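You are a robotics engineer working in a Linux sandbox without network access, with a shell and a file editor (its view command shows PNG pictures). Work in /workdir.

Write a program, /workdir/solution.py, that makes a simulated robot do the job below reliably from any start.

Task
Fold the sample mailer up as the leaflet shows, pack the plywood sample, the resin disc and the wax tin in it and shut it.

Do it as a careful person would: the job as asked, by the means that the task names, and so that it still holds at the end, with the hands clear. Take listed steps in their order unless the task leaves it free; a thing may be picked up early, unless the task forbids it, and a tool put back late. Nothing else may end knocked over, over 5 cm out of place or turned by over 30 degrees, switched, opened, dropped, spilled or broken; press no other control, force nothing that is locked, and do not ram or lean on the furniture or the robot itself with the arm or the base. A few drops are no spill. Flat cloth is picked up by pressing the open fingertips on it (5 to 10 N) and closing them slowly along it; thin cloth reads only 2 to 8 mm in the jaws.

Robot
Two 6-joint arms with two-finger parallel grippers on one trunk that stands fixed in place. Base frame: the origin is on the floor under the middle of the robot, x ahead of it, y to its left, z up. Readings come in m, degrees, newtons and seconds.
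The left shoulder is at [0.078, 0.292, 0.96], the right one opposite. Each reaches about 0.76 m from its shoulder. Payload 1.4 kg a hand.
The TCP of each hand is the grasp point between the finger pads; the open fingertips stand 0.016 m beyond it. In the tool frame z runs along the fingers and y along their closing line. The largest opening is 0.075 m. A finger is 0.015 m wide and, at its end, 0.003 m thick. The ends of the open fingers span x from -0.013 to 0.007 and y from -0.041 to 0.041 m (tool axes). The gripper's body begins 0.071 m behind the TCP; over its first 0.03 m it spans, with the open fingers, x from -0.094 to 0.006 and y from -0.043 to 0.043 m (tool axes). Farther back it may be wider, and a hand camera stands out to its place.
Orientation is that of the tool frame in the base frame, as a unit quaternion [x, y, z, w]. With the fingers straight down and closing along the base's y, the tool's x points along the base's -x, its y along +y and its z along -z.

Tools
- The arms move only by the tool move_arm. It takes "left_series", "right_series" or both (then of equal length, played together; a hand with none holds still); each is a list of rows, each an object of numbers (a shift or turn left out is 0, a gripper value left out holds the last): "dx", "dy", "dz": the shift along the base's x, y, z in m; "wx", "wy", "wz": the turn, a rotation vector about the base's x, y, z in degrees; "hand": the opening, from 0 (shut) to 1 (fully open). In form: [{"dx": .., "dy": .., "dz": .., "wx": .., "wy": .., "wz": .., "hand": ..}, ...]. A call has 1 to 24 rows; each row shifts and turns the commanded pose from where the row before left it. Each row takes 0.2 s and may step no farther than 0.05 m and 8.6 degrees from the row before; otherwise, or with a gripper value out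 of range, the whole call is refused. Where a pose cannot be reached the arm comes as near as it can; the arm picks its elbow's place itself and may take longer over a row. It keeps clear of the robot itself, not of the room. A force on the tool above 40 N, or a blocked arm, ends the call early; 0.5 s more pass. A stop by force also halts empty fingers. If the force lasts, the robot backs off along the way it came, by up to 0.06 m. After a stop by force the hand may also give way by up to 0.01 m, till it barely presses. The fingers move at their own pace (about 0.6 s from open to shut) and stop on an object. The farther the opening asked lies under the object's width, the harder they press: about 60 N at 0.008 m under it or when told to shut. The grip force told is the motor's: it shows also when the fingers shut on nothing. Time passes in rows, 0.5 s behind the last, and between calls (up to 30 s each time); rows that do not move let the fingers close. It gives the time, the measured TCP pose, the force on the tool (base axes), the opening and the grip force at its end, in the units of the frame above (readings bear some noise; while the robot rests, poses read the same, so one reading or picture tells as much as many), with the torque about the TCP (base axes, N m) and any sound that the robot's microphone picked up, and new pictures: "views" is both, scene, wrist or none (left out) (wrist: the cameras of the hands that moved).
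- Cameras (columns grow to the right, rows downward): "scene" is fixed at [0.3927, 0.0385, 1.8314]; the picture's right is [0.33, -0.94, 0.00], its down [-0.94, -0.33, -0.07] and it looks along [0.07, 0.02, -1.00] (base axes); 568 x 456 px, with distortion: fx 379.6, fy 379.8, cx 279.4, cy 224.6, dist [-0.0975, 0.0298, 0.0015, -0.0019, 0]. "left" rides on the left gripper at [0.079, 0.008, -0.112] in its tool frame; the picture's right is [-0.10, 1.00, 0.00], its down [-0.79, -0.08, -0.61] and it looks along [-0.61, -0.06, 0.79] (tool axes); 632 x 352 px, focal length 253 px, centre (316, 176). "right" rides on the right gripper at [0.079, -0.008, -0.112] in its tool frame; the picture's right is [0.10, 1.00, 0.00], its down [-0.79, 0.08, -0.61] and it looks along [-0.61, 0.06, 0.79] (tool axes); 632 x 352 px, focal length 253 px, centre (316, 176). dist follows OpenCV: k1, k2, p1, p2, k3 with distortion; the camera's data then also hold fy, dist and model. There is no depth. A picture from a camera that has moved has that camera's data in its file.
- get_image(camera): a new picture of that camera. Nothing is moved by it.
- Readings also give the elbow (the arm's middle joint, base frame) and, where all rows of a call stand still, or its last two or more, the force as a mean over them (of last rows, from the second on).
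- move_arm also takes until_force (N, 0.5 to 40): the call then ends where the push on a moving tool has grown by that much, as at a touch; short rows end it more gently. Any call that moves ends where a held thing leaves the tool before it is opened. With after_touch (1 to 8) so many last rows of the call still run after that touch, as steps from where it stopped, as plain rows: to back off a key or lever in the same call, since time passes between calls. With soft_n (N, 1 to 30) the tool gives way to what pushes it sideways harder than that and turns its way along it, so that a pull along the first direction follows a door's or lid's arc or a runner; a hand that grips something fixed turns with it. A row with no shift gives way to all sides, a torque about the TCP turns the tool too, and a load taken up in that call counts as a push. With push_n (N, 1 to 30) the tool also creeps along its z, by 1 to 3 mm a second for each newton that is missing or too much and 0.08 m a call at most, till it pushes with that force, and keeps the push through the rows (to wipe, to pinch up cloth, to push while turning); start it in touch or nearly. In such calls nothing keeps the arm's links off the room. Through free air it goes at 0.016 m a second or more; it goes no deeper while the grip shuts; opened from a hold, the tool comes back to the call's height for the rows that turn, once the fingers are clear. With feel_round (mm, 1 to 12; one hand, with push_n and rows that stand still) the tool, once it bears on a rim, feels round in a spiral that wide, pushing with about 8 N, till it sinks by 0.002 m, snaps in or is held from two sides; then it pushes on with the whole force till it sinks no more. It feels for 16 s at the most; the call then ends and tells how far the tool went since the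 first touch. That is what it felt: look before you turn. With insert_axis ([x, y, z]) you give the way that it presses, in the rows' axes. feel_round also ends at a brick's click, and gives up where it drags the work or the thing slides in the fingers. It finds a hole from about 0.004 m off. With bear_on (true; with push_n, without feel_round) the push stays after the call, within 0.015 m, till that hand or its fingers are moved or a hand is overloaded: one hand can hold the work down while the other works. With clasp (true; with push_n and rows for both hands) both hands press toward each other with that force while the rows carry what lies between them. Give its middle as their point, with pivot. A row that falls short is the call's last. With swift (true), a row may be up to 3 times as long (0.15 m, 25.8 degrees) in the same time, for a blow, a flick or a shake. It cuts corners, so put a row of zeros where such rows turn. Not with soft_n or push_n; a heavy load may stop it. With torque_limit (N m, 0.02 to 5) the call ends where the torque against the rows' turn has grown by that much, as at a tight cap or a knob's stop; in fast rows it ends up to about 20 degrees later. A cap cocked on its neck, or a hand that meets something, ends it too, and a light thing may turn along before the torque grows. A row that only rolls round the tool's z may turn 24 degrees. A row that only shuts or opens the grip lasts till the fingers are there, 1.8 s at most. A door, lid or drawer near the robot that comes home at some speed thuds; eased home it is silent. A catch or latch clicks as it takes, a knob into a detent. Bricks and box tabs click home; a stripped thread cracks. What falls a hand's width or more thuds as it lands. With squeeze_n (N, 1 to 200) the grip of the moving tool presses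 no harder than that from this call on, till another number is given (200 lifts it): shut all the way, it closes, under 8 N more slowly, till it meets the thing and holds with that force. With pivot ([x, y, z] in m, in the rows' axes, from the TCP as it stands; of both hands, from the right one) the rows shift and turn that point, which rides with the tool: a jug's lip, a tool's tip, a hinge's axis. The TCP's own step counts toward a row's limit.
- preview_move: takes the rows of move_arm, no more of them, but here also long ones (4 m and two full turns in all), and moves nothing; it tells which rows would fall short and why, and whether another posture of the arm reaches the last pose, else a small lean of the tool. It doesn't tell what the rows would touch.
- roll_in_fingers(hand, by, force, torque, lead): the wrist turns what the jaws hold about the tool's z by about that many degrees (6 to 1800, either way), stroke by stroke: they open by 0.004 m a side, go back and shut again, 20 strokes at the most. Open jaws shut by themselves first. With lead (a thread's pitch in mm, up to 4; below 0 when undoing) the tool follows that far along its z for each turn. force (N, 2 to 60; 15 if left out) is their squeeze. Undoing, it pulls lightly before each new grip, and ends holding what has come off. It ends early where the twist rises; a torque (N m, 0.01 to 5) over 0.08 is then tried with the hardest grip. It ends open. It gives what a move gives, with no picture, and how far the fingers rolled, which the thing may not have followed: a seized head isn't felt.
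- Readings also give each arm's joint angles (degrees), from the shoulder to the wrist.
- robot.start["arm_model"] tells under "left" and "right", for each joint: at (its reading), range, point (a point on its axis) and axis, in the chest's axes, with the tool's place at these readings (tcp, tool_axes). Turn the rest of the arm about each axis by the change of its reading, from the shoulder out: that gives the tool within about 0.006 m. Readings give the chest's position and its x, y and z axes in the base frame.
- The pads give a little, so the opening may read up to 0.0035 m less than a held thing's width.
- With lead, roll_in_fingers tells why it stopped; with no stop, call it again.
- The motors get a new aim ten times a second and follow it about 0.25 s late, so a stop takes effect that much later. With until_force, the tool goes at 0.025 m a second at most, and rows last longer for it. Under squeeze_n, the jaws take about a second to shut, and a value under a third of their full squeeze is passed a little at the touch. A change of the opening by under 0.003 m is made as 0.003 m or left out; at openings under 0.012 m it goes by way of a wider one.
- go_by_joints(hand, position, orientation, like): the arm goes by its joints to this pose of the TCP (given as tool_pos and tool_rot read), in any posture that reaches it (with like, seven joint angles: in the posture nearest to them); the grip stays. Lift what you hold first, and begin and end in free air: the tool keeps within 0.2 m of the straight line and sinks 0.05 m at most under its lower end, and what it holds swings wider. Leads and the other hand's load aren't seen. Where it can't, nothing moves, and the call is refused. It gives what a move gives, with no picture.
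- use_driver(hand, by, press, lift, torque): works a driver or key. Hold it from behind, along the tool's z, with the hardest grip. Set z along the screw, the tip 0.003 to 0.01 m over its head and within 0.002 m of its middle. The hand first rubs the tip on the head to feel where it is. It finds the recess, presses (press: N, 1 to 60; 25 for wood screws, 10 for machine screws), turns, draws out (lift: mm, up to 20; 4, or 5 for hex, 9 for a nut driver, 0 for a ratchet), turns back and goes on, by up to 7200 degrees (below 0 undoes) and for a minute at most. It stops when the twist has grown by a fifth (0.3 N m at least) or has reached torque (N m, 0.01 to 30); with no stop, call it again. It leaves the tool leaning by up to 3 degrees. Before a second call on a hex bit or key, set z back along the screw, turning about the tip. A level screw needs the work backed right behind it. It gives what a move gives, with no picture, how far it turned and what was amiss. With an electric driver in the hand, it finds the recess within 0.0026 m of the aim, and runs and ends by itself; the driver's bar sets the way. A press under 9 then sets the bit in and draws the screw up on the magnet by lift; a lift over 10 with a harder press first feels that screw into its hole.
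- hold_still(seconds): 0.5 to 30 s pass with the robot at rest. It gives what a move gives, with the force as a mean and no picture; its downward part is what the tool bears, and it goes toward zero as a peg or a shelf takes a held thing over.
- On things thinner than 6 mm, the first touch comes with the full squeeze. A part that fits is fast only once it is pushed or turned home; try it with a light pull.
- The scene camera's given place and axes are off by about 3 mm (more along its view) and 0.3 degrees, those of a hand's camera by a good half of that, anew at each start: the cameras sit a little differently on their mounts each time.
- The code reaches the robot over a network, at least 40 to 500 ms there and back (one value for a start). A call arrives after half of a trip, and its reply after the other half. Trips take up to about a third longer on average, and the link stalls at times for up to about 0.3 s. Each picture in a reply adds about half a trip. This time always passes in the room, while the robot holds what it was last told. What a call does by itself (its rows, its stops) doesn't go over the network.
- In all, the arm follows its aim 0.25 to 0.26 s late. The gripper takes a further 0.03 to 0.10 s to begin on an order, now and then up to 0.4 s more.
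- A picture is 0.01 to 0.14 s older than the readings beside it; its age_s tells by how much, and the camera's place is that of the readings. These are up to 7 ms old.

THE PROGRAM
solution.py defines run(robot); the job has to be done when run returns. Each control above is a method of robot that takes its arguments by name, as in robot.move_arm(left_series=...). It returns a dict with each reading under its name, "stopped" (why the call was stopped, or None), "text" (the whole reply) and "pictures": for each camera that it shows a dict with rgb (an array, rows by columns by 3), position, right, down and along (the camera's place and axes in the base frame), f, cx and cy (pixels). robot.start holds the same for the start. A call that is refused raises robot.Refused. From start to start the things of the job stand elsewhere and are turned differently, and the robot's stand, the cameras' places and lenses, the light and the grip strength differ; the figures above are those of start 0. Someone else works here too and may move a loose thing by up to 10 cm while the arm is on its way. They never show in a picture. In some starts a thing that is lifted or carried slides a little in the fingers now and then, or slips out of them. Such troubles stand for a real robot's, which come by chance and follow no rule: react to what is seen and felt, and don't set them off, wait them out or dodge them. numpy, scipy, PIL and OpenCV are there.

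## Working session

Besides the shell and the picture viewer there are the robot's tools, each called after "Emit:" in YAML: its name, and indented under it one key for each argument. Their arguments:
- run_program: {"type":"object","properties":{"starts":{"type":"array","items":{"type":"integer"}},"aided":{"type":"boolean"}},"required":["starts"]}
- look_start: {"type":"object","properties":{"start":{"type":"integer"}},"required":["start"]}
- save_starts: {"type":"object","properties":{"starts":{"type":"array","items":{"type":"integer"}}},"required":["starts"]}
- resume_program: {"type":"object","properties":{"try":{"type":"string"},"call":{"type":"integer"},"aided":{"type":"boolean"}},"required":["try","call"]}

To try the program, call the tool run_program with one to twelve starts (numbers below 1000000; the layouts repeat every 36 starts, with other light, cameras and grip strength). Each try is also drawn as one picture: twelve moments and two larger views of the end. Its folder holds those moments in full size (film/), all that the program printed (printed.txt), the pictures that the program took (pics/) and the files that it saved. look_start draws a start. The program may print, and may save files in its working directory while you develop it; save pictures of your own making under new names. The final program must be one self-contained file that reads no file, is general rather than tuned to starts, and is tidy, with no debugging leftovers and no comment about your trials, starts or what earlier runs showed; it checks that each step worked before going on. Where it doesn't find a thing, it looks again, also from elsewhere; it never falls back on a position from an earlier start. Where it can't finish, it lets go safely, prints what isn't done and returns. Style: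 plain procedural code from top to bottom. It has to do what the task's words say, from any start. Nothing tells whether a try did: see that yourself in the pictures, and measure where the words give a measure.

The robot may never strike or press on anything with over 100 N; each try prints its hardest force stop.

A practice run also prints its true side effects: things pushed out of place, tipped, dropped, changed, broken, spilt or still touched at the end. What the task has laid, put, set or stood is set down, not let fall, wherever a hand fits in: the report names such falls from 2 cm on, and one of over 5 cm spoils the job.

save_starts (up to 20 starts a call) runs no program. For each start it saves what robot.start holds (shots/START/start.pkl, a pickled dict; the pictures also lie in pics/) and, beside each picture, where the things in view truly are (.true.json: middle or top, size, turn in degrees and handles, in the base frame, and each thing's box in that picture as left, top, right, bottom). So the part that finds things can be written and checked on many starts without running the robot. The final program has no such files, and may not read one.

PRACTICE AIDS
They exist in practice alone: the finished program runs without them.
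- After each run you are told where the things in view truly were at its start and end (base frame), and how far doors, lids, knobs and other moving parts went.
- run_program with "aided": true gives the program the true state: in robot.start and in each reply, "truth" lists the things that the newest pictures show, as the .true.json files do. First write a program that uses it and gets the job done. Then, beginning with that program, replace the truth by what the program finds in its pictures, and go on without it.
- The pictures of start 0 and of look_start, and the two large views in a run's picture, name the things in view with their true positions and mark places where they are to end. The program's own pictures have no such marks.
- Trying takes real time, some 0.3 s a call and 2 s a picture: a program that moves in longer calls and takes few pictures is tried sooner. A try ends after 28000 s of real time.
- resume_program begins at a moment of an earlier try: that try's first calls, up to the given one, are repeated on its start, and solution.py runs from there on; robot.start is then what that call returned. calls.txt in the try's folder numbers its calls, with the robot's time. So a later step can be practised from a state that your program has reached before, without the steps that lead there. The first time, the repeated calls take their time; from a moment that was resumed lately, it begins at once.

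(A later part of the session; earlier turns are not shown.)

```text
#730 889s/1655 shut front=89.8 lid=45.5 flap=59.3 LFE=89.4 LW=95.7 LO=89.6 LT=82.4 LI=96.8 RW=97.5 RO=89.5 RT=94.8 RI=84.4 M[406.  46. 741.] -92 t0
   est  [406.4  53.8 -91.2] front=89~0 back=89~0 lid=52~1 flap=48~5 LFE=89~2 LBE=90~2 LW=96~1 LO=89~0 LT=89~2 LI=90~2 RFE=86~1 RBE=88~2 RW=96~3 RO=89~0 RT=89~2 RI=90~2
#743 908s/1678 in R [ 21.4 -33.3  77.9] F[-4.1 -4.   0.5] o50 front=90.7 lid=81.2 flap=47.5 LFE=89.4 LW=95.6 LO=89.6 LT=82.5 LI=96.8 RW=97.4 RO=89.6 RT=94.8 RI=84.4 M[402.  45. 749.] -94 t10
#744 909s/1680 down R [ 22.2 -34.9  65.7] F[ 2.6  3.1 12.2] o50 front=90.8 lid=85.6 flap=48.0 LFE=89.4 LW=95.6 LO=89.6 LT=82.5 LI=96.8 RW=97.4 RO=89.6 RT=94.8 RI=84.4 M[397.  43. 741.] -97 t0
#748 915s/1692 pressed R [ 22.4 -34.9  65.2] F[ 1.9  1.3 12. ] o50 front=91.0 lid=85.7 flap=48.0 LFE=89.4 LW=95.6 LO=89.6 LT=82.5 LI=96.8 RW=97.4 RO=89.6 RT=94.8 RI=84.5 M[397.  43. 741.] -97 t0
   pic 753 left 0.5
   pic 753 right 0.52
#753 919s/1701 shut front=90.9 lid=52.0 flap=49.6 LFE=89.4 LW=95.6 LO=89.6 LT=82.5 LI=96.8 RW=97.4 RO=89.6 RT=94.8 RI=84.5 M[397.  43. 741.] -97 t0
   est  [391.6  51.4 -93.9] front=89~0 back=84~1 lid=88~2 flap=80~1 LFE=89~2 LBE=89~2 LW=96~1 LO=89~0 LT=89~2 LI=90~2 RFE=85~1 RBE=88~2 RW=96~3 RO=89~0 RT=89~2 RI=90~2
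   checkpoint 753
== stage 9
   checkpoint 754

start 16: the program ran to its end; ended at 1044 s after 811 calls; force stops 0; side effects: none; picture: runs/065_start16/film.png
truly, at the start (base frame, m): sample mailer middle [0.34, 0.067, 0.741], turned 134.0 degrees; plywood sample middle [0.381, -0.15, 0.749], turned 10.0 degrees; sample mailer inside top [0.338, 0.064, 0.743], turned 134.0 degrees; resin disc middle [0.481, -0.192, 0.748], turned 172.0 degrees; wax tin middle [0.302, 0.326, 0.749], turned -68.0 degrees; sample mailer right front ear middle [0.314, 0.201, 0.741], turned to -0.0 degrees (shut 90.0, open 0.0); sample mailer right outer wall middle [0.252, 0.158, 0.741], turned to -0.0 degrees (shut 90.0, open 0.0); sample mailer right wall top middle [0.229, 0.182, 0.741], turned to -0.0 degrees (shut 90.0, open 0.0); sample mailer front wall middle [0.395, 0.119, 0.741], turned to 0.0 degrees (shut 90.0, open 0.0); sample mailer right inner wall middle [0.208, 0.204, 0.741], turned to 0.0 degrees (shut 90.0, open 0.0); sample mailer lid middle [0.233, -0.037, 0.741], turned to -0.0 degrees (shut 90.0, open 0.0); sample mailer left lid wing middle [0.308, -0.114, 0.741], turned to 0.0 degrees (shut 90.0, open 0.0); sample mailer tuck flap middle [0.182, -0.086, 0.741], turned to -0.0 degrees (shut 90.0, open 0.0); sample mailer back wall middle [0.286, 0.014, 0.741], turned to -0.0 degrees (shut 90.0, open 0.0); sample mailer left back ear middle [0.367, -0.067, 0.741], turned to 0.0 degrees (shut 90.0, open 0.0); sample mailer right back ear middle [0.207, 0.098, 0.741], turned to 0.0 degrees (shut 90.0, open 0.0)
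truly, at the end (base frame, m): sample mailer left wall top middle [0.423, 0.12, 0.8], turned to 82.7 degrees (shut 90.0, open 0.0); sample mailer left outer wall middle [0.423, 0.123, 0.771], turned to 89.6 degrees (shut 90.0, open 0.0); sample mailer left lid wing middle [0.425, 0.11, 0.777], turned to 95.8 degrees (shut 90.0, open 0.0); sample mailer right wall top middle [0.418, -0.07, 0.799], turned to 94.5 degrees (shut 90.0, open 0.0); sample mailer right outer wall middle [0.418, -0.074, 0.771], turned to 89.5 degrees (shut 90.0, open 0.0); sample mailer right inner wall middle [0.418, -0.067, 0.771], turned to 84.7 degrees (shut 90.0, open 0.0); sample mailer right lid wing middle [0.42, -0.06, 0.777], turned to 96.5 degrees (shut 90.0, open 0.0); sample mailer front wall middle [0.374, 0.026, 0.77], turned to 89.1 degrees (shut 90.0, open 0.0); sample mailer lid middle [0.421, 0.025, 0.797], turned to 91.5 degrees (shut 90.0, open 0.0); sample mailer back wall middle [0.467, 0.024, 0.771], turned to 91.3 degrees (shut 90.0, open 0.0)
truly, parts that move: sample mailer right front ear turns from 90 (shut) to 0 (open) degrees: -0 at the start, -16.2 to 170.8 on the way, 89.4 at the end; sample mailer right outer wall turns from 90 (shut) to 0 (open) degrees: -0 at the start, -0.2 to 90.4 on the way, 89.5 at the end; sample mailer right wall top turns from 90 (shut) to 0 (open) degrees: -0 at the start, -0 to 99.9 on the way, 94.5 at the end; sample mailer front wall turns from 90 (shut) to 0 (open) degrees: 0 at the start, -0.2 to 142.2 on the way, 89.1 at the end; sample mailer right inner wall turns from 90 (shut) to 0 (open) degrees: 0 at the start, 0 to 111.2 on the way, 84.7 at the end; sample mailer lid turns from 90 (shut) to 0 (open) degrees: -0 at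 the start, -11.7 to 91.5 on the way, 91.5 at the end; sample mailer left lid wing turns from 90 (shut) to 0 (open) degrees: 0 at the start, 0 to 166.9 on the way, 95.8 at the end; sample mailer tuck flap turns from 90 (shut) to 0 (open) degrees: -0 at the start, -2.9 to 131.8 on the way, 88.1 at the end
116.9  75.9 109.4] F[ 0.2 -0.1 -0.8] o0 front=89.7 back=90.0 LBE=89.4 LW=96.0 LO=89.6 LT=81.9 LI=97.4 RO=89.5 RT=94.3 RI=84.9 M[416.  12. 742.] -94 t0
#750 966s/1721 pinched R [ 58.9  40.9 110.1] F[-1.8 -0.3 -0.3] o10 front=89.9 lid=2.9 flap=0.5 LBE=89.4 LW=96.0 LO=89.6 LT=82.4 LI=96.9 RW=169.3 RT=94.5 RI=84.8 M[416.  12. 742.] -94 t0
#754 969s/1735 check right wing front=89.7 back=90.1 lid=1.9 LFE=89.4 LBE=89.4 LW=96.0 LO=89.6 LT=82.4 LI=96.9 RW=97.8 RO=89.5 RT=94.5 M[416.  12. 742.] -95 t0
   est  [407.8  15.8 -93.8] front=89~0 back=88~0 lid=3~0 LFE=85~1 LBE=88~2 LW=95~5 LO=89~0 LT=89~2 LI=90~2 RFE=90~2 RBE=90~2 RW=96~2 RO=89~0 RT=89~2 RI=90~2
#768 985s/1764 front gripped L [ 51.1 -51.   33.7] F[-0.1 -0.4 22.5] o2 front=89.6 back=90.1 lid=1.9 LW=96.0 LO=89.6 LT=82.4 LI=96.8 RW=97.8 RO=89.5 RT=94.5 RI=84.8 M[415.  12. 742.] -94 t0
#770 989s/1774 flap gripped R [ 58.1  39.  174.6] F[-1.8 -1.1  0.1] o2 front=89.7 back=90.5 lid=3.8 flap=-2.9 LW=96.0 LO=89.6 LT=82.5 LI=96.8 RW=97.8 RT=94.5 RI=84.8 M[415.  12. 742.] -94 t0
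#775 998s/1804 flap bent R [ 55.6  57.8 155.4] F[-2.5 -2.9  3.4] o2 front=89.3 back=84.7 lid=-11.4 flap=82.2 LW=95.9 LO=89.5 LT=82.5 LI=96.7 RW=97.8 RT=94.5 RI=84.8 M[417.  13. 741.] -93 t0
#785 1007s/1829 check flap back=89.2 lid=-1.0 flap=41.6 LFE=89.4 LW=95.9 LO=89.5 LT=82.6 LI=96.6 RW=97.7 RO=89.5 RT=94.5 RI=84.8 M[417.  13. 741.] -93 t0
   est  [409.9  15.6 -92.8] front=89~0 back=88~0 flap=41~1 LFE=84~1 LBE=88~1 LW=95~4 LO=89~0 LT=90~2 LI=90~2 RFE=89~2 RBE=90~2 RW=97~1 RO=89~0 RT=89~2 RI=90~2
   checkpoint 785
== stage 8
#798 1027s/1863 in R [ 21.1 -31.4  78.9] F[-3.2 -4.1  2.7] o50 front=89.3 back=91.3 lid=69.9 flap=104.1 LW=95.9 LT=82.7 LI=96.6 RW=96.7 RO=89.5 RT=94.5 RI=84.8 M[421.  25. 741.] -91 t0
#799 1028s/1865 down R [ 21.4 -34.3  64.5] F[1.7 1.9 3.9] o50 front=89.3 back=91.3 lid=85.4 flap=94.0 LFE=89.4 LW=95.9 LT=82.7 RW=96.5 RO=89.5 RT=94.5 RI=84.8 M[421.  25. 741.] -91 t0
#805 1036s/1882 pressed R [ 21.6 -34.7  56.8] F[ 1.5 -0.2 12.2] o50 front=89.1 back=91.4 lid=91.5 flap=88.0 LFE=89.4 LW=95.8 LT=82.7 RW=96.5 RO=89.5 RT=94.5 RI=84.7 M[421.  25. 741.] -91 t0
#810 1040s/1891 shut front=89.1 back=91.3 lid=91.5 flap=88.1 LFE=89.4 LW=95.8 LO=89.6 LT=82.7 LI=96.5 RW=96.5 RO=89.5 RT=94.5 RI=84.7 M[421.  25. 741.] -91 t0
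   est  [413.7  27.1 -91.5] front=89~0 back=91~0 lid=86~1 flap=87~1 LFE=84~1 LBE=87~1 LW=95~4 LO=89~0 LT=89~2 LI=90~2 RFE=89~2 RBE=90~2 RW=97~1 RO=89~0 RT=89~2 RI=90~2
   checkpoint 810
== stage 9
   checkpoint 811

start 27: the program crashed; ended at 1096 s after 887 calls; force stops 0; side effects: none; picture: runs/065_start27/film.png
truly, at the start (base frame, m): sample mailer middle [0.358, 0.069, 0.741], turned 104.0 degrees; plywood sample middle [0.393, -0.27, 0.749], turned -3.0 degrees; sample mailer inside top [0.354, 0.068, 0.743], turned 104.0 degrees; resin disc middle [0.278, -0.392, 0.748], turned -107.0 degrees; wax tin middle [0.223, 0.306, 0.749], turned -46.0 degrees; sample mailer left back ear middle [0.314, -0.06, 0.741], turned to 0.0 degrees (shut 90.0, open 0.0); sample mailer left inner wall middle [0.404, -0.116, 0.741], turned to -0.0 degrees (shut 90.0, open 0.0); sample mailer left wall top middle [0.396, -0.086, 0.741], turned to -0.0 degrees (shut 90.0, open 0.0); sample mailer left lid wing middle [0.239, -0.071, 0.741], turned to 0.0 degrees (shut 90.0, open 0.0); sample mailer left outer wall middle [0.389, -0.055, 0.741], turned to -0.0 degrees (shut 90.0, open 0.0); sample mailer right back ear middle [0.258, 0.163, 0.741], turned to 0.0 degrees (shut 90.0, open 0.0); sample mailer right outer wall middle [0.327, 0.193, 0.741], turned to -0.0 degrees (shut 90.0, open 0.0); sample mailer left front ear middle [0.457, -0.025, 0.741], turned to -0.0 degrees (shut 90.0, open 0.0); sample mailer back wall middle [0.284, 0.051, 0.741], turned to -0.0 degrees (shut 90.0, open 0.0); sample mailer right wall top middle [0.319, 0.224, 0.741], turned to -0.0 degrees (shut 90.0, open 0.0); sample mailer lid middle [0.213, 0.033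, 0.741], turned to -0.0 degrees (shut 90.0, open 0.0)
truly, at the end (base frame, m): sample mailer middle [0.433, 0.001, 0.741], turned -92.0 degrees; plywood sample middle [0.432, -0.054, 0.752], turned -92.0 degrees; sample mailer inside top [0.437, 0.0, 0.743], turned -92.0 degrees; resin disc middle [0.457, 0.056, 0.751], turned -146.0 degrees; wax tin middle [0.428, 0.011, 0.752], turned 9.0 degrees; sample mailer right lid wing middle [0.486, -0.09, 0.845], turned to 83.7 degrees (shut 90.0, open 0.0); sample mailer left wall top middle [0.436, 0.096, 0.8], turned to 87.7 degrees (shut 90.0, open 0.0); sample mailer right wall top middle [0.43, -0.095, 0.8], turned to 90.1 degrees (shut 90.0, open 0.0); sample mailer tuck flap middle [0.526, -0.002, 0.908], turned to 1.0 degrees (shut 90.0, open 0.0); sample mailer left lid wing middle [0.491, 0.084, 0.845], turned to 94.2 degrees (shut 90.0, open 0.0); sample mailer left front ear middle [0.409, 0.097, 0.769], turned to 89.4 degrees (shut 90.0, open 0.0); sample mailer left outer wall middle [0.436, 0.099, 0.771], turned to 89.5 degrees (shut 90.0, open 0.0); sample mailer left inner wall middle [0.436, 0.092, 0.772], turned to 91.6 degrees (shut 90.0, open 0.0); sample mailer lid middle [0.509, -0.002, 0.84], turned to 4.5 degrees (shut 90.0, open 0.0); sample mailer right back ear middle [0.466, -0.096, 0.774], turned to 89.2 degrees (shut 90.0, open 0.0); sample mailer left back ear middle [0.472, 0.095, 0.774], turned to 89.2 degrees (shut 90.0, open 0.0)
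truly, parts that move: sample mailer left back ear turns from 90 (shut) to 0 (open) degrees: 0 at the start, -1 to 147.5 on the way, 89.2 at the end; sample mailer left inner wall turns from 90 (shut) to 0 (open) degrees: -0 at the start, -0.6 to 111.5 on the way, 91.6 at the end; sample mailer left wall top turns from 90 (shut) to 0 (open) degrees: -0 at the start, -0.1 to 152.2 on the way, 87.7 at the end; sample mailer left lid wing turns from 90 (shut) to 0 (open) degrees: 0 at the start, 0 to 172 on the way, 94.2 at the end; sample mailer left outer wall turns from 90 (shut) to 0 (open) degrees: -0 at the start, -0.1 to 90.4 on the way, 89.5 at the end; sample mailer right back ear turns from 90 (shut) to 0 (open) degrees: 0 at the start, -5.4 to 155.9 on the way, 89.2 at the end; sample mailer right outer wall turns from 90 (shut) to 0 (open) degrees: -0 at the start, -0.2 to 90.4 on the way, 89.5 at the end; sample mailer left front ear turns from 90 (shut) to 0 (open) degrees: -0 at the start, -12.2 to 157.2 on the way, 89.4 at the end
flap=12~1 LFE=89~2 LBE=89~2 LW=95~1 LO=89~0 LT=89~2 LI=90~2 RFE=85~1 RBE=89~2 RW=94~5 RO=89~0 RT=89~2 RI=90~2
#842 1041s/1871 front gripped L [ 48.6 -48.9  35.6] F[-2.   2.3 23.7] o3 front=89.6 back=71.3 lid=4.6 LBE=89.2 LW=94.2 LO=89.5 LT=87.7 LI=91.6 RW=83.7 RO=89.5 RT=90.1 M[432.   1. 742.] -92 t0
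#844 1044s/1881 flap gripped R [ 57.6  43.6 174.7] F[0.1 0.2 0.9] o0 front=89.6 back=71.3 lid=4.6 flap=1.0 LBE=89.2 LW=94.2 LO=89.5 LT=87.7 LI=91.6 RW=83.7 RT=90.1 M[432.   1. 742.] -92 t0
#849 1053s/1903 flap bent R [ 57.2  58.5 155.2] F[-0.3  0.4  1.4] o0 front=89.6 back=71.3 lid=4.6 flap=1.0 LBE=89.2 LW=94.2 LO=89.5 LT=87.7 LI=91.6 RW=83.7 RT=90.1 M[432.   1. 742.] -92 t0
#859 1062s/1926 check flap lid=4.6 flap=1.0 LFE=89.4 LW=94.2 LO=89.5 LT=87.7 LI=91.6 RBE=89.2 RW=83.7 RO=89.5 RT=90.1 RI=89.2 M[433.   1. 741.] -92 t0
   est  [418.7  -1.6 -92.5] front=89~0 back=73~0 flap=12~1 LFE=89~2 LBE=89~2 LW=95~1 LO=88~0 LT=89~2 LI=90~2 RFE=84~1 RBE=89~2 RW=94~4 RO=89~0 RT=89~2 RI=90~2
#870 1075s/1951 front gripped L [ 48.2 -49.4  36. ] F[-0.8 -0.2 22.7] o2 front=89.6 back=71.3 lid=4.6 LBE=89.2 LW=94.2 LO=89.5 LT=87.7 LI=91.6 RW=83.7 RO=89.5 RT=90.1 M[432.   1. 742.] -92 t0
#872 1078s/1960 flap gripped R [ 57.1  45.9 174.5] F[-2.2 -0.5  0.4] o0 front=89.7 back=71.3 lid=4.6 flap=1.0 LBE=89.2 LW=94.2 LO=89.5 LT=87.7 LI=91.6 RW=83.7 RT=90.1 M[432.   1. 742.] -92 t0
#877 1086s/1982 flap bent R [ 58.5  58.5 154.1] F[ 0.7 -0.3 -1.6] o0 front=89.7 back=71.3 lid=4.6 flap=1.0 LBE=89.2 LW=94.2 LO=89.5 LT=87.7 LI=91.6 RW=83.7 RT=90.1 M[433.   1. 742.] -92 t0
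#887 1095s/2003 check flap lid=4.5 flap=1.0 LFE=89.4 LBE=89.2 LW=94.2 LO=89.5 LT=87.7 LI=91.6 RBE=89.2 RW=83.7 RO=89.5 RT=90.1 M[433.   1. 741.] -92 t0
   est  [418.9  -2.  -92.5] front=89~0 back=73~0 flap=11~1 LFE=89~2 LBE=88~2 LW=95~1 LO=88~0 LT=88~2 LI=90~2 RFE=83~1 RBE=89~2 RW=93~3 RO=89~0 RT=88~2 RI=90~2
Traceback (most recent call last):
  File "solution.py", line 1914, in run
    try: experiment(robot)
         ~~~~~~~~~~^^^^^^^
  File "solution.py", line 1941, in experiment
    print('== stage',k); stage(); checkpoint()
                         ~~~~~^^
  File "solution.py", line 1806, in fold_wings_and_flap
    raise Trouble("the flap does not stay bent")
<run_path>.Trouble: the flap does not stay bent

start 35: the program crashed; ended at 70 s after 58 calls; force stops 1, the hardest at 53 N; side effects: sample ply is still touched; picture: runs/065_start35/film.png
truly, at the start (base frame, m): sample mailer middle [0.571, 0.182, 0.741], turned 110.0 degrees; plywood sample middle [0.702, -0.19, 0.749], turned -7.0 degrees; sample mailer inside top [0.567, 0.181, 0.743], turned 110.0 degrees; resin disc middle [0.579, -0.193, 0.748], turned -15.0 degrees; wax tin middle [0.532, 0.46, 0.749], turned 81.0 degrees; sample mailer right lid wing middle [0.394, 0.234, 0.741], turned to 0.0 degrees (shut 90.0, open 0.0); sample mailer tuck flap middle [0.364, 0.108, 0.741], turned to -0.0 degrees (shut 90.0, open 0.0); sample mailer lid middle [0.43, 0.132, 0.741], turned to -0.0 degrees (shut 90.0, open 0.0); sample mailer right back ear middle [0.463, 0.266, 0.741], turned to 0.0 degrees (shut 90.0, open 0.0); sample mailer back wall middle [0.5, 0.157, 0.741], turned to -0.0 degrees (shut 90.0, open 0.0); sample mailer right outer wall middle [0.528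, 0.302, 0.741], turned to -0.0 degrees (shut 90.0, open 0.0); sample mailer right wall top middle [0.517, 0.333, 0.741], turned to -0.0 degrees (shut 90.0, open 0.0); sample mailer left lid wing middle [0.467, 0.031, 0.741], turned to 0.0 degrees (shut 90.0, open 0.0); sample mailer right inner wall middle [0.507, 0.363, 0.741], turned to -0.0 degrees (shut 90.0, open 0.0); sample mailer left back ear middle [0.54, 0.049, 0.741], turned to 0.0 degrees (shut 90.0, open 0.0); sample mailer right front ear middle [0.602, 0.316, 0.741], turned to -0.0 degrees (shut 90.0, open 0.0)
truly, at the end (base frame, m): sample mailer middle [0.571, 0.182, 0.741], turned 110.0 degrees; plywood sample middle [0.589, -0.389, 0.788], turned -84.0 degrees; sample mailer inside top [0.567, 0.181, 0.743], turned 110.0 degrees; wax tin middle [0.532, 0.46, 0.749], turned 81.0 degrees; sample mailer right lid wing middle [0.394, 0.234, 0.741], turned to 0.0 degrees (shut 90.0, open 0.0); sample mailer right back ear middle [0.463, 0.266, 0.741], turned to 0.0 degrees (shut 90.0, open 0.0); sample mailer right inner wall middle [0.507, 0.363, 0.741], turned to -0.0 degrees (shut 90.0, open 0.0); sample mailer right wall top middle [0.517, 0.333, 0.741], turned to -0.0 degrees (shut 90.0, open 0.0); sample mailer right outer wall middle [0.528, 0.302, 0.741], turned to -0.0 degrees (shut 90.0, open 0.0); sample mailer tuck flap middle [0.364, 0.108, 0.741], turned to -0.0 degrees (shut 90.0, open 0.0); sample mailer lid middle [0.43, 0.132, 0.741], turned to -0.0 degrees (shut 90.0, open 0.0); sample mailer back wall middle [0.5, 0.157, 0.741], turned to -0.0 degrees (shut 90.0, open 0.0); sample mailer right front ear middle [0.602, 0.316, 0.741], turned to -0.0 degrees (shut 90.0, open 0.0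); sample mailer left inner wall middle [0.636, 0.002, 0.741], turned to -0.0 degrees (shut 90.0, open 0.0); sample mailer left wall top middle [0.625, 0.032, 0.741], turned to -0.0 degrees (shut 90.0, open 0.0); sample mailer left lid wing middle [0.467, 0.031, 0.741], turned to 0.0 degrees (shut 90.0, open 0.0)
truly, parts that move: sample mailer right lid wing turns from 90 (shut) to 0 (open) degrees: 0 at the start, 0 to 0 on the way, 0 at the end; sample mailer tuck flap turns from 90 (shut) to 0 (open) degrees: -0 at the start, -0 to -0 on the way, -0 at the end; sample mailer lid turns from 90 (shut) to 0 (open) degrees: -0 at the start, -0 to -0 on the way, -0 at the end; sample mailer right back ear turns from 90 (shut) to 0 (open) degrees: 0 at the start, 0 to 0 on the way, 0 at the end; sample mailer back wall turns from 90 (shut) to 0 (open) degrees: -0 at the start, -0 to -0 on the way, -0 at the end; sample mailer right outer wall turns from 90 (shut) to 0 (open) degrees: -0 at the start, -0 to -0 on the way, -0 at the end; sample mailer right wall top turns from 90 (shut) to 0 (open) degrees: -0 at the start, -0 to -0 on the way, -0 at the end; sample mailer left lid wing turns from 90 (shut) to 0 (open) degrees: 0 at the start, 0 to 0 on the way, 0 at the end
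== stage 0
    edge 358.0
#19 15s/38 surveyed  M[571. 182. 741.] 110 t0
   est  [576.2 180.  110. ] 
   true ply [ 702. -190.  749.] y-7 t0 res [ 579. -193.  748.] y-15 t0 wax [532. 460. 749.] y81 t0 | est ply [ 684. -214.  -72.] res [ 586. -194.    0.] wax [537. 459.   0.]
#21 20s/43 see resin disc 0.76 [ 585. -188.    0.] was [ 586. -194.    0.] grasp (np.float64(71.39369817386175), 39)  M[571. 182. 741.] 110 t0
#24 25s/49 lifted resin disc R [-349.   116.3   35.5] F[-0.2  0.2 -1.8] o42  M[571. 182. 741.] 110 t0
#32 34s/65 parked resin disc (np.float64(423.0), -410, 90) R [-501.5  345.2   58.7] F[-1.1  0.1 -2.1] o64  M[571. 182. 741.] 110 t0
#34 38s/69 see plywood sample 0.78 [ 707. -186.   -7.] was [ 684. -214.  -72.] grasp (np.float64(18.0), 40)  M[571. 182. 741.] 110 t0
#39 48s/83 see plywood sample 0.93 [ 588.8 -215.8    2. ] was [ 588.8 -206.8   -7. ] grasp (np.float64(83.0), 31)  M[571. 182. 741.] 110 t0
#42 53s/88 lifted plywood sample R [-375.6  128.5   31.6] F[-0.7  0.2 -1.2] o44  M[571. 182. 741.] 110 t0
   !! 43 ['stopped in row 14 (right hand): the force on the tool passed its limit at 53 N (the readings are from after the stop); the commanded pose is now the measured one']
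Traceback (most recent call last):
  File "solution.py", line 1914, in run
    try: experiment(robot)
         ~~~~~~~~~~^^^^^^^
  File "solution.py", line 1941, in experiment
    print('== stage',k); stage(); checkpoint()
                         ~~~~~^^
  File "solution.py", line 1835, in arrange
    park(item)
    ~~~~^^^^^^
  File "solution.py", line 1038, in park
    release(item, 20)
    ~~~~~~~^^^^^^^^^^
  File "solution.py", line 1013, in release
    press(hand, 6, 3)
    ~~~~~^^^^^^^^^^^^
  File "solution.py", line 603, in press
    raise Trouble(f"the {hand} hand finds nothing firm to press on")
<run_path>.Trouble: the right hand finds nothing firm to press on

start 21: the program crashed; ended at 84 s after 66 calls; force stops 0; side effects: none; picture: runs/065_start21/film.png
truly, at the start (base frame, m): sample mailer middle [0.375, 0.155, 0.741], turned 88.0 degrees; plywood sample middle [0.468, -0.105, 0.749], turned -156.0 degrees; sample mailer inside top [0.371, 0.156, 0.743], turned 88.0 degrees; resin disc middle [0.535, -0.206, 0.748], turned 93.0 degrees; wax tin middle [0.272, 0.456, 0.749], turned 145.0 degrees; sample mailer back wall middle [0.299, 0.158, 0.741], turned to -0.0 degrees (shut 90.0, open 0.0); sample mailer lid middle [0.226, 0.161, 0.741], turned to -0.0 degrees (shut 90.0, open 0.0); sample mailer right back ear middle [0.305, 0.273, 0.741], turned to 0.0 degrees (shut 90.0, open 0.0); sample mailer right lid wing middle [0.23, 0.268, 0.741], turned to 0.0 degrees (shut 90.0, open 0.0); sample mailer tuck flap middle [0.155, 0.163, 0.741], turned to -0.0 degrees (shut 90.0, open 0.0); sample mailer right outer wall middle [0.379, 0.283, 0.741], turned to -0.0 degrees (shut 90.0, open 0.0); sample mailer left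 back ear middle [0.297, 0.043, 0.741], turned to 0.0 degrees (shut 90.0, open 0.0); sample mailer left lid wing middle [0.222, 0.053, 0.741], turned to 0.0 degrees (shut 90.0, open 0.0); sample mailer right wall top middle [0.381, 0.315, 0.741], turned to -0.0 degrees (shut 90.0, open 0.0); sample mailer front wall middle [0.45, 0.153, 0.741], turned to 0.0 degrees (shut 90.0, open 0.0); sample mailer left outer wall middle [0.371, 0.028, 0.741], turned to -0.0 degrees (shut 90.0, open 0.0)
truly, at the end (base frame, m): sample mailer middle [0.375, 0.155, 0.741], turned 88.0 degrees; plywood sample middle [0.379, -0.416, 0.749], turned 90.0 degrees; sample mailer inside top [0.371, 0.156, 0.743], turned 88.0 degrees; resin disc middle [0.555, -0.109, 0.748], turned 20.0 degrees; wax tin middle [0.272, 0.456, 0.749], turned 145.0 degrees; sample mailer left inner wall middle [0.368, -0.036, 0.741], turned to -0.0 degrees (shut 90.0, open 0.0); sample mailer left front ear middle [0.445, 0.038, 0.741], turned to -0.0 degrees (shut 90.0, open 0.0); sample mailer right inner wall middle [0.382, 0.347, 0.741], turned to -0.0 degrees (shut 90.0, open 0.0); sample mailer left wall top middle [0.37, -0.004, 0.741], turned to -0.0 degrees (shut 90.0, open 0.0); sample mailer right wall top middle [0.381, 0.315, 0.741], turned to -0.0 degrees (shut 90.0, open 0.0); sample mailer right back ear middle [0.305, 0.273, 0.741], turned to 0.0 degrees (shut 90.0, open 0.0); sample mailer right outer wall middle [0.379, 0.283, 0.741], turned to -0.0 degrees (shut 90.0, open 0.0); sample mailer right lid wing middle [0.23, 0.268, 0.741], turned to 0.0 degrees (shut 90.0, open 0.0); sample mailer left outer wall middle [0.371, 0.028, 0.741], turned to -0.0 degrees (shut 90.0, open 0.0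); sample mailer right front ear middle [0.453, 0.268, 0.741], turned to -0.0 degrees (shut 90.0, open 0.0); leaflet middle [0.765, 0.071, 0.873], turned -108.0 degrees
truly, parts that move: sample mailer back wall turns from 90 (shut) to 0 (open) degrees: -0 at the start, -0 to -0 on the way, -0 at the end; sample mailer lid turns from 90 (shut) to 0 (open) degrees: -0 at the start, -0 to -0 on the way, -0 at the end; sample mailer right back ear turns from 90 (shut) to 0 (open) degrees: 0 at the start, 0 to 0 on the way, 0 at the end; sample mailer right lid wing turns from 90 (shut) to 0 (open) degrees: 0 at the start, 0 to 0 on the way, 0 at the end; sample mailer tuck flap turns from 90 (shut) to 0 (open) degrees: -0 at the start, -0 to -0 on the way, -0 at the end; sample mailer right outer wall turns from 90 (shut) to 0 (open) degrees: -0 at the start, -0 to -0 on the way, -0 at the end; sample mailer left back ear turns from 90 (shut) to 0 (open) degrees: 0 at the start, 0 to 0 on the way, 0 at the end; sample mailer left lid wing turns from 90 (shut) to 0 (open) degrees: 0 at the start, 0 to 0 on the way, 0 at the end
#24 21s/48 lifted plywood sample R [-258.2 -106.7   34.4] F[ 0.2  0.5 -2.4] o44  M[375. 155. 741.] 88 t0
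#30 29s/62 parked plywood sample (np.int64(380), -410, 90) R [-567.3  -21.7   63.8] F[ 0.6  0.  -2.1] o65  M[375. 155. 741.] 88 t0
#32 32s/67 see resin disc 0.69 [ 533. -206.    0.] was [ 533. -201.    0.] grasp (np.float64(71.82148834060726), 39)  M[375. 155. 741.] 88 t0
#35 38s/77 lifted resin disc R [-358.4 -171.2   34.2] F[ 0.5 -0.9 -1.6] o0  M[375. 155. 741.] 88 t0
#38 41s/82 see resin disc 0.73 [ 537. -190.    0.] was [ 533. -206.    0.] grasp (np.float64(71.24003119168628), 39)  M[375. 155. 741.] 88 t0
#41 47s/89 lifted resin disc R [-343.5 -174.    34.3] F[ 5.1 -0.2 -3.1] o0  M[375. 155. 741.] 88 t0
#44 50s/93 see resin disc 0.74 [ 543. -175.    0.] was [ 537. -190.    0.] grasp (np.float64(72.98584389663779), 39)  M[375. 155. 741.] 88 t0
#47 56s/102 lifted resin disc R [-327.2 -180.1   33.9] F[ 0.9  0.1 -1.3] o0  M[375. 155. 741.] 88 t0
#50 59s/106 see resin disc 0.74 [ 547. -157.    0.] was [ 543. -175.    0.] grasp (np.float64(74.5097515266614), 39)  M[375. 155. 741.] 88 t0
#53 65s/114 lifted resin disc R [-310.5 -183.6   34.6] F[-2.6  0.8 -1.4] o0  M[375. 155. 741.] 88 t0
#56 68s/117 see resin disc 0.71 [ 551. -142.    0.] was [ 547. -157.    0.] grasp (np.float64(76.36405855696763), 39)  M[375. 155. 741.] 88 t0
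#59 74s/125 lifted resin disc R [-295.6 -185.6   33.8] F[ 6.9  0.1 -3.4] o0  M[375. 155. 741.] 88 t0
#62 77s/129 see resin disc 0.68 [ 553. -126.    0.] was [ 551. -142.    0.] grasp (np.float64(77.83777348190522), 39)  M[375. 155. 741.] 88 t0
#65 83s/136 lifted resin disc R [-279.7 -187.    33.9] F[-0.2  0.3 -0.9] o0  M[375. 155. 741.] 88 t0
Traceback (most recent call last):
  File "solution.py", line 1914, in run
    try: experiment(robot)
         ~~~~~~~~~~^^^^^^^
  File "solution.py", line 1941, in experiment
    print('== stage',k); stage(); checkpoint()
                         ~~~~~^^
  File "solution.py", line 1835, in arrange
    park(item)
    ~~~~^^^^^^
  File "solution.py", line 1021, in park
    lean = pick(item, (PACKING_LEAN[item], 15, 0, 30, 40, -15, -28))
  File "solution.py", line 1007, in pick
    raise Trouble(f"the {item} cannot be picked up")
<run_path>.Trouble: the resin disc cannot be picked up

start 3: the program crashed; ended at 779 s after 647 calls; force stops 0; side effects: sample box is still touched; sample box left dust is still touched; sample box right inner is still touched; picture: runs/065_start3/film.png
truly, at the start (base frame, m): sample mailer middle [0.315, 0.242, 0.741], turned -143.0 degrees; plywood sample middle [0.308, -0.16, 0.749], turned 3.0 degrees; sample mailer inside top [0.317, 0.239, 0.743], turned -143.0 degrees; resin disc middle [0.554, 0.016, 0.748], turned -111.0 degrees; wax tin middle [0.34, 0.456, 0.749], turned -57.0 degrees; sample mailer left front ear middle [0.362, 0.37, 0.741], turned to -0.0 degrees (shut 90.0, open 0.0); sample mailer right lid wing middle [0.318, 0.058, 0.741], turned to 0.0 degrees (shut 90.0, open 0.0); sample mailer front wall middle [0.27, 0.302, 0.741], turned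 to 0.0 degrees (shut 90.0, open 0.0); sample mailer left outer wall middle [0.417, 0.318, 0.741], turned to -0.0 degrees (shut 90.0, open 0.0); sample mailer right back ear middle [0.267, 0.114, 0.741], turned to 0.0 degrees (shut 90.0, open 0.0); sample mailer left wall top middle [0.443, 0.338, 0.741], turned to -0.0 degrees (shut 90.0, open 0.0); sample mailer left inner wall middle [0.468, 0.357, 0.741], turned to -0.0 degrees (shut 90.0, open 0.0); sample mailer left back ear middle [0.451, 0.252, 0.741], turned to 0.0 degrees (shut 90.0, open 0.0); sample mailer right wall top middle [0.187, 0.146, 0.741], turned to -0.0 degrees (shut 90.0, open 0.0); sample mailer right inner wall middle [0.162, 0.127, 0.741], turned to -0.0 degrees (shut 90.0, open 0.0); sample mailer back wall middle [0.36, 0.181, 0.741], turned to -0.0 degrees (shut 90.0, open 0.0)
truly, at the end (base frame, m): sample mailer middle [0.408, -0.001, 0.741], turned -89.0 degrees; plywood sample middle [0.368, -0.413, 0.749], turned -91.0 degrees; sample mailer inside top [0.412, -0.001, 0.743], turned -89.0 degrees; resin disc middle [0.5, -0.411, 0.748], turned -127.0 degrees; wax tin middle [0.34, 0.456, 0.749], turned -57.0 degrees; sample mailer right wall top middle [0.409, -0.096, 0.799], turned to 93.8 degrees (shut 90.0, open 0.0); sample mailer right inner wall middle [0.409, -0.092, 0.771], turned to 85.4 degrees (shut 90.0, open 0.0); sample mailer right front ear middle [0.382, -0.096, 0.769], turned to 89.4 degrees (shut 90.0, open 0.0); sample mailer right outer wall middle [0.409, -0.099, 0.771], turned to 89.5 degrees (shut 90.0, open 0.0); sample mailer left inner wall middle [0.407, 0.091, 0.771], turned to 84.8 degrees (shut 90.0, open 0.0); sample mailer left outer wall middle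 [0.407, 0.098, 0.771], turned to 89.5 degrees (shut 90.0, open 0.0); sample mailer left front ear middle [0.38, 0.094, 0.769], turned to 89.4 degrees (shut 90.0, open 0.0); sample mailer right back ear middle [0.437, -0.095, 0.77], turned to 89.3 degrees (shut 90.0, open 0.0); sample mailer left wall top middle [0.407, 0.095, 0.799], turned to 94.4 degrees (shut 90.0, open 0.0); sample mailer front wall middle [0.361, -0.001, 0.77], turned to 89.4 degrees (shut 90.0, open 0.0); sample mailer back wall middle [0.456, 0.0, 0.771], turned to 86.6 degrees (shut 90.0, open 0.0)
truly, parts that move: sample mailer left front ear turns from 90 (shut) to 0 (open) degrees: -0 at the start, -12.9 to 152.1 on the way, 89.4 at the end; sample mailer right lid wing turns from 90 (shut) to 0 (open) degrees: 0 at the start, -1.5 to 0.5 on the way, -1.2 at the end; sample mailer front wall turns from 90 (shut) to 0 (open) degrees: 0 at the start, -0.1 to 141 on the way, 89.4 at the end; sample mailer left outer wall turns from 90 (shut) to 0 (open) degrees: -0 at the start, -0.1 to 90.4 on the way, 89.5 at the end; sample mailer right back ear turns from 90 (shut) to 0 (open) degrees: 0 at the start, -4.9 to 150.3 on the way, 89.3 at the end; sample mailer left wall top turns from 90 (shut) to 0 (open) degrees: -0 at the start, -0 to 154.6 on the way, 94.4 at the end; sample mailer left inner wall turns from 90 (shut) to 0 (open) degrees: -0 at the start, -4.3 to 111.7 on the way, 84.8 at the end; sample mailer left back ear turns from 90 (shut) to 0 (open) degrees: 0 at the start, -1 to 149.6 on the way, 89.3 at the end
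M[403.   2. 741.] -90 t0
#604 727s/1400 side front=89.3 back=85.9 lid=-2.0 LFE=89.4 LBE=89.3 LW=18.1 LO=89.5 LT=94.4 LI=84.9 RW=-1.3 RI=7.8 M[404.   2. 741.] -90 t0
   est  [409.9   7.8 -89.3] front=87~1 back=88~0 LFE=90~2 LBE=90~2 LW=20~1 LO=88~0 LT=90~2 LI=90~2 RFE=91~8 RBE=87~1 RO=3~1 RT=88~4
#606 732s/1410 gripped R [155.5 -13.9  37.6] F[ 0.8 -0.6  2.4] o2 front=89.3 back=85.9 lid=-2.0 LFE=89.4 LBE=89.3 LW=18.1 LO=89.5 LT=94.4 LI=84.9 RFE=94.5 RW=-1.3 RT=86.5 RI=4.5 M[404.   1. 741.] -90 t0
#608 737s/1421 raised R [110.3 -10.8  93.5] F[ 2.1 -0.1 -1.7] o2 front=89.3 back=85.9 LFE=89.4 LBE=89.3 LO=89.5 LT=94.4 LI=84.9 RFE=94.5 RW=-1.3 RT=25.6 RI=0.9 M[406.   0. 741.] -89 t0
#614 743s/1436 side front=89.3 back=85.9 lid=-1.8 LFE=89.4 LBE=89.3 LW=17.5 LO=89.5 LT=94.4 LI=84.9 RT=50.4 RI=4.9 M[406.   0. 741.] -89 t0
   est  [411.9   5.9 -88.4] front=87~1 back=88~0 LFE=90~2 LBE=90~2 LW=20~1 LO=88~0 LT=90~2 LI=90~2 RFE=91~8 RBE=87~1 RO=39~1 RT=57~5 RI=-5~5
#615 746s/1441 before R [146.8 -13.5  17.8] F[ 2.5 -1.1 -0.3] o54 front=89.3 back=85.9 lid=-1.8 LFE=89.4 LBE=89.3 LW=17.5 LO=89.5 LT=94.4 LI=84.9 RFE=94.5 RBE=86.8 RO=55.8 RT=93.9 RI=8.5 M[406.   0. 741.] -89 t0
#626 squeezed fr=89.4 bk=nan O=90.2 T=67.8 I=112.2 tab x=91.81 z=2.68 open 8.4 grip 50 F[0.9 1.2 1.1] tip [93.6  1.6 13. ]
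   !! 631 ['heard: click']
#632 dragged 17 fr=89.3 bk=nan O=90.4 T=92.4 I=88.1 tab x=91.83 z=-0.23 open 9.2 grip 28 F[-11.2  -2.8  28.1] tip [95.7  3.3 23.2]
#634 open fr=89.3 bk=nan O=89.5 T=93.8 I=85.5 tab x=90.58 z=-0.29 open 30.0 grip 0 F[ 0.   1.  -3.2] tip [92.9  2.1 21.3]
Traceback (most recent call last):
  File "solution.py", line 1914, in run
    try: experiment(robot)
         ~~~~~~~~~~^^^^^^^
  File "solution.py", line 1941, in experiment
    print('== stage',k); stage(); checkpoint()
                         ~~~~~^^
  File "solution.py", line 1603, in lock_sides
    lock_side(worker)
    ~~~~~~~~~^^^^^^^^
  File "solution.py", line 1581, in lock_side
    seat_tab(worker)
    ~~~~~~~~^^^^^^^^
  File "solution.py", line 1458, in seat_tab
    press(hand, 11, 4)
    ~~~~~^^^^^^^^^^^^^
  File "solution.py", line 603, in press
    raise Trouble(f"the {hand} hand finds nothing firm to press on")
<run_path>.Trouble: the right hand finds nothing firm to press on

start 7: the program crashed; ended at 983 s after 852 calls; force stops 1, the hardest at 40 N; side effects: none; picture: runs/065_start7/film.png
truly, at the start (base frame, m): sample mailer middle [0.392, 0.149, 0.741], turned 164.0 degrees; plywood sample middle [0.346, -0.206, 0.749], turned 147.0 degrees; sample mailer inside top [0.391, 0.145, 0.743], turned 164.0 degrees; resin disc middle [0.506, -0.222, 0.748], turned -4.0 degrees; wax tin middle [0.302, 0.323, 0.749], turned 29.0 degrees; sample mailer tuck flap middle [0.332, -0.063, 0.741], turned to -0.0 degrees (shut 90.0, open 0.0); sample mailer right lid wing middle [0.248, 0.035, 0.741], turned to 0.0 degrees (shut 90.0, open 0.0); sample mailer lid middle [0.351, 0.005, 0.741], turned to -0.0 degrees (shut 90.0, open 0.0); sample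 mailer right back ear middle [0.261, 0.109, 0.741], turned to 0.0 degrees (shut 90.0, open 0.0); sample mailer right outer wall middle [0.269, 0.183, 0.741], turned to -0.0 degrees (shut 90.0, open 0.0); sample mailer right wall top middle [0.238, 0.192, 0.741], turned to -0.0 degrees (shut 90.0, open 0.0); sample mailer back wall middle [0.371, 0.076, 0.741], turned to -0.0 degrees (shut 90.0, open 0.0); sample mailer right inner wall middle [0.208, 0.201, 0.741], turned to -0.0 degrees (shut 90.0, open 0.0); sample mailer right front ear middle [0.302, 0.251, 0.741], turned to -0.0 degrees (shut 90.0, open 0.0); sample mailer left lid wing middle [0.455, -0.024, 0.741], turned to 0.0 degrees (shut 90.0, open 0.0); sample mailer front wall middle [0.413, 0.221, 0.741], turned to 0.0 degrees (shut 90.0, open 0.0)
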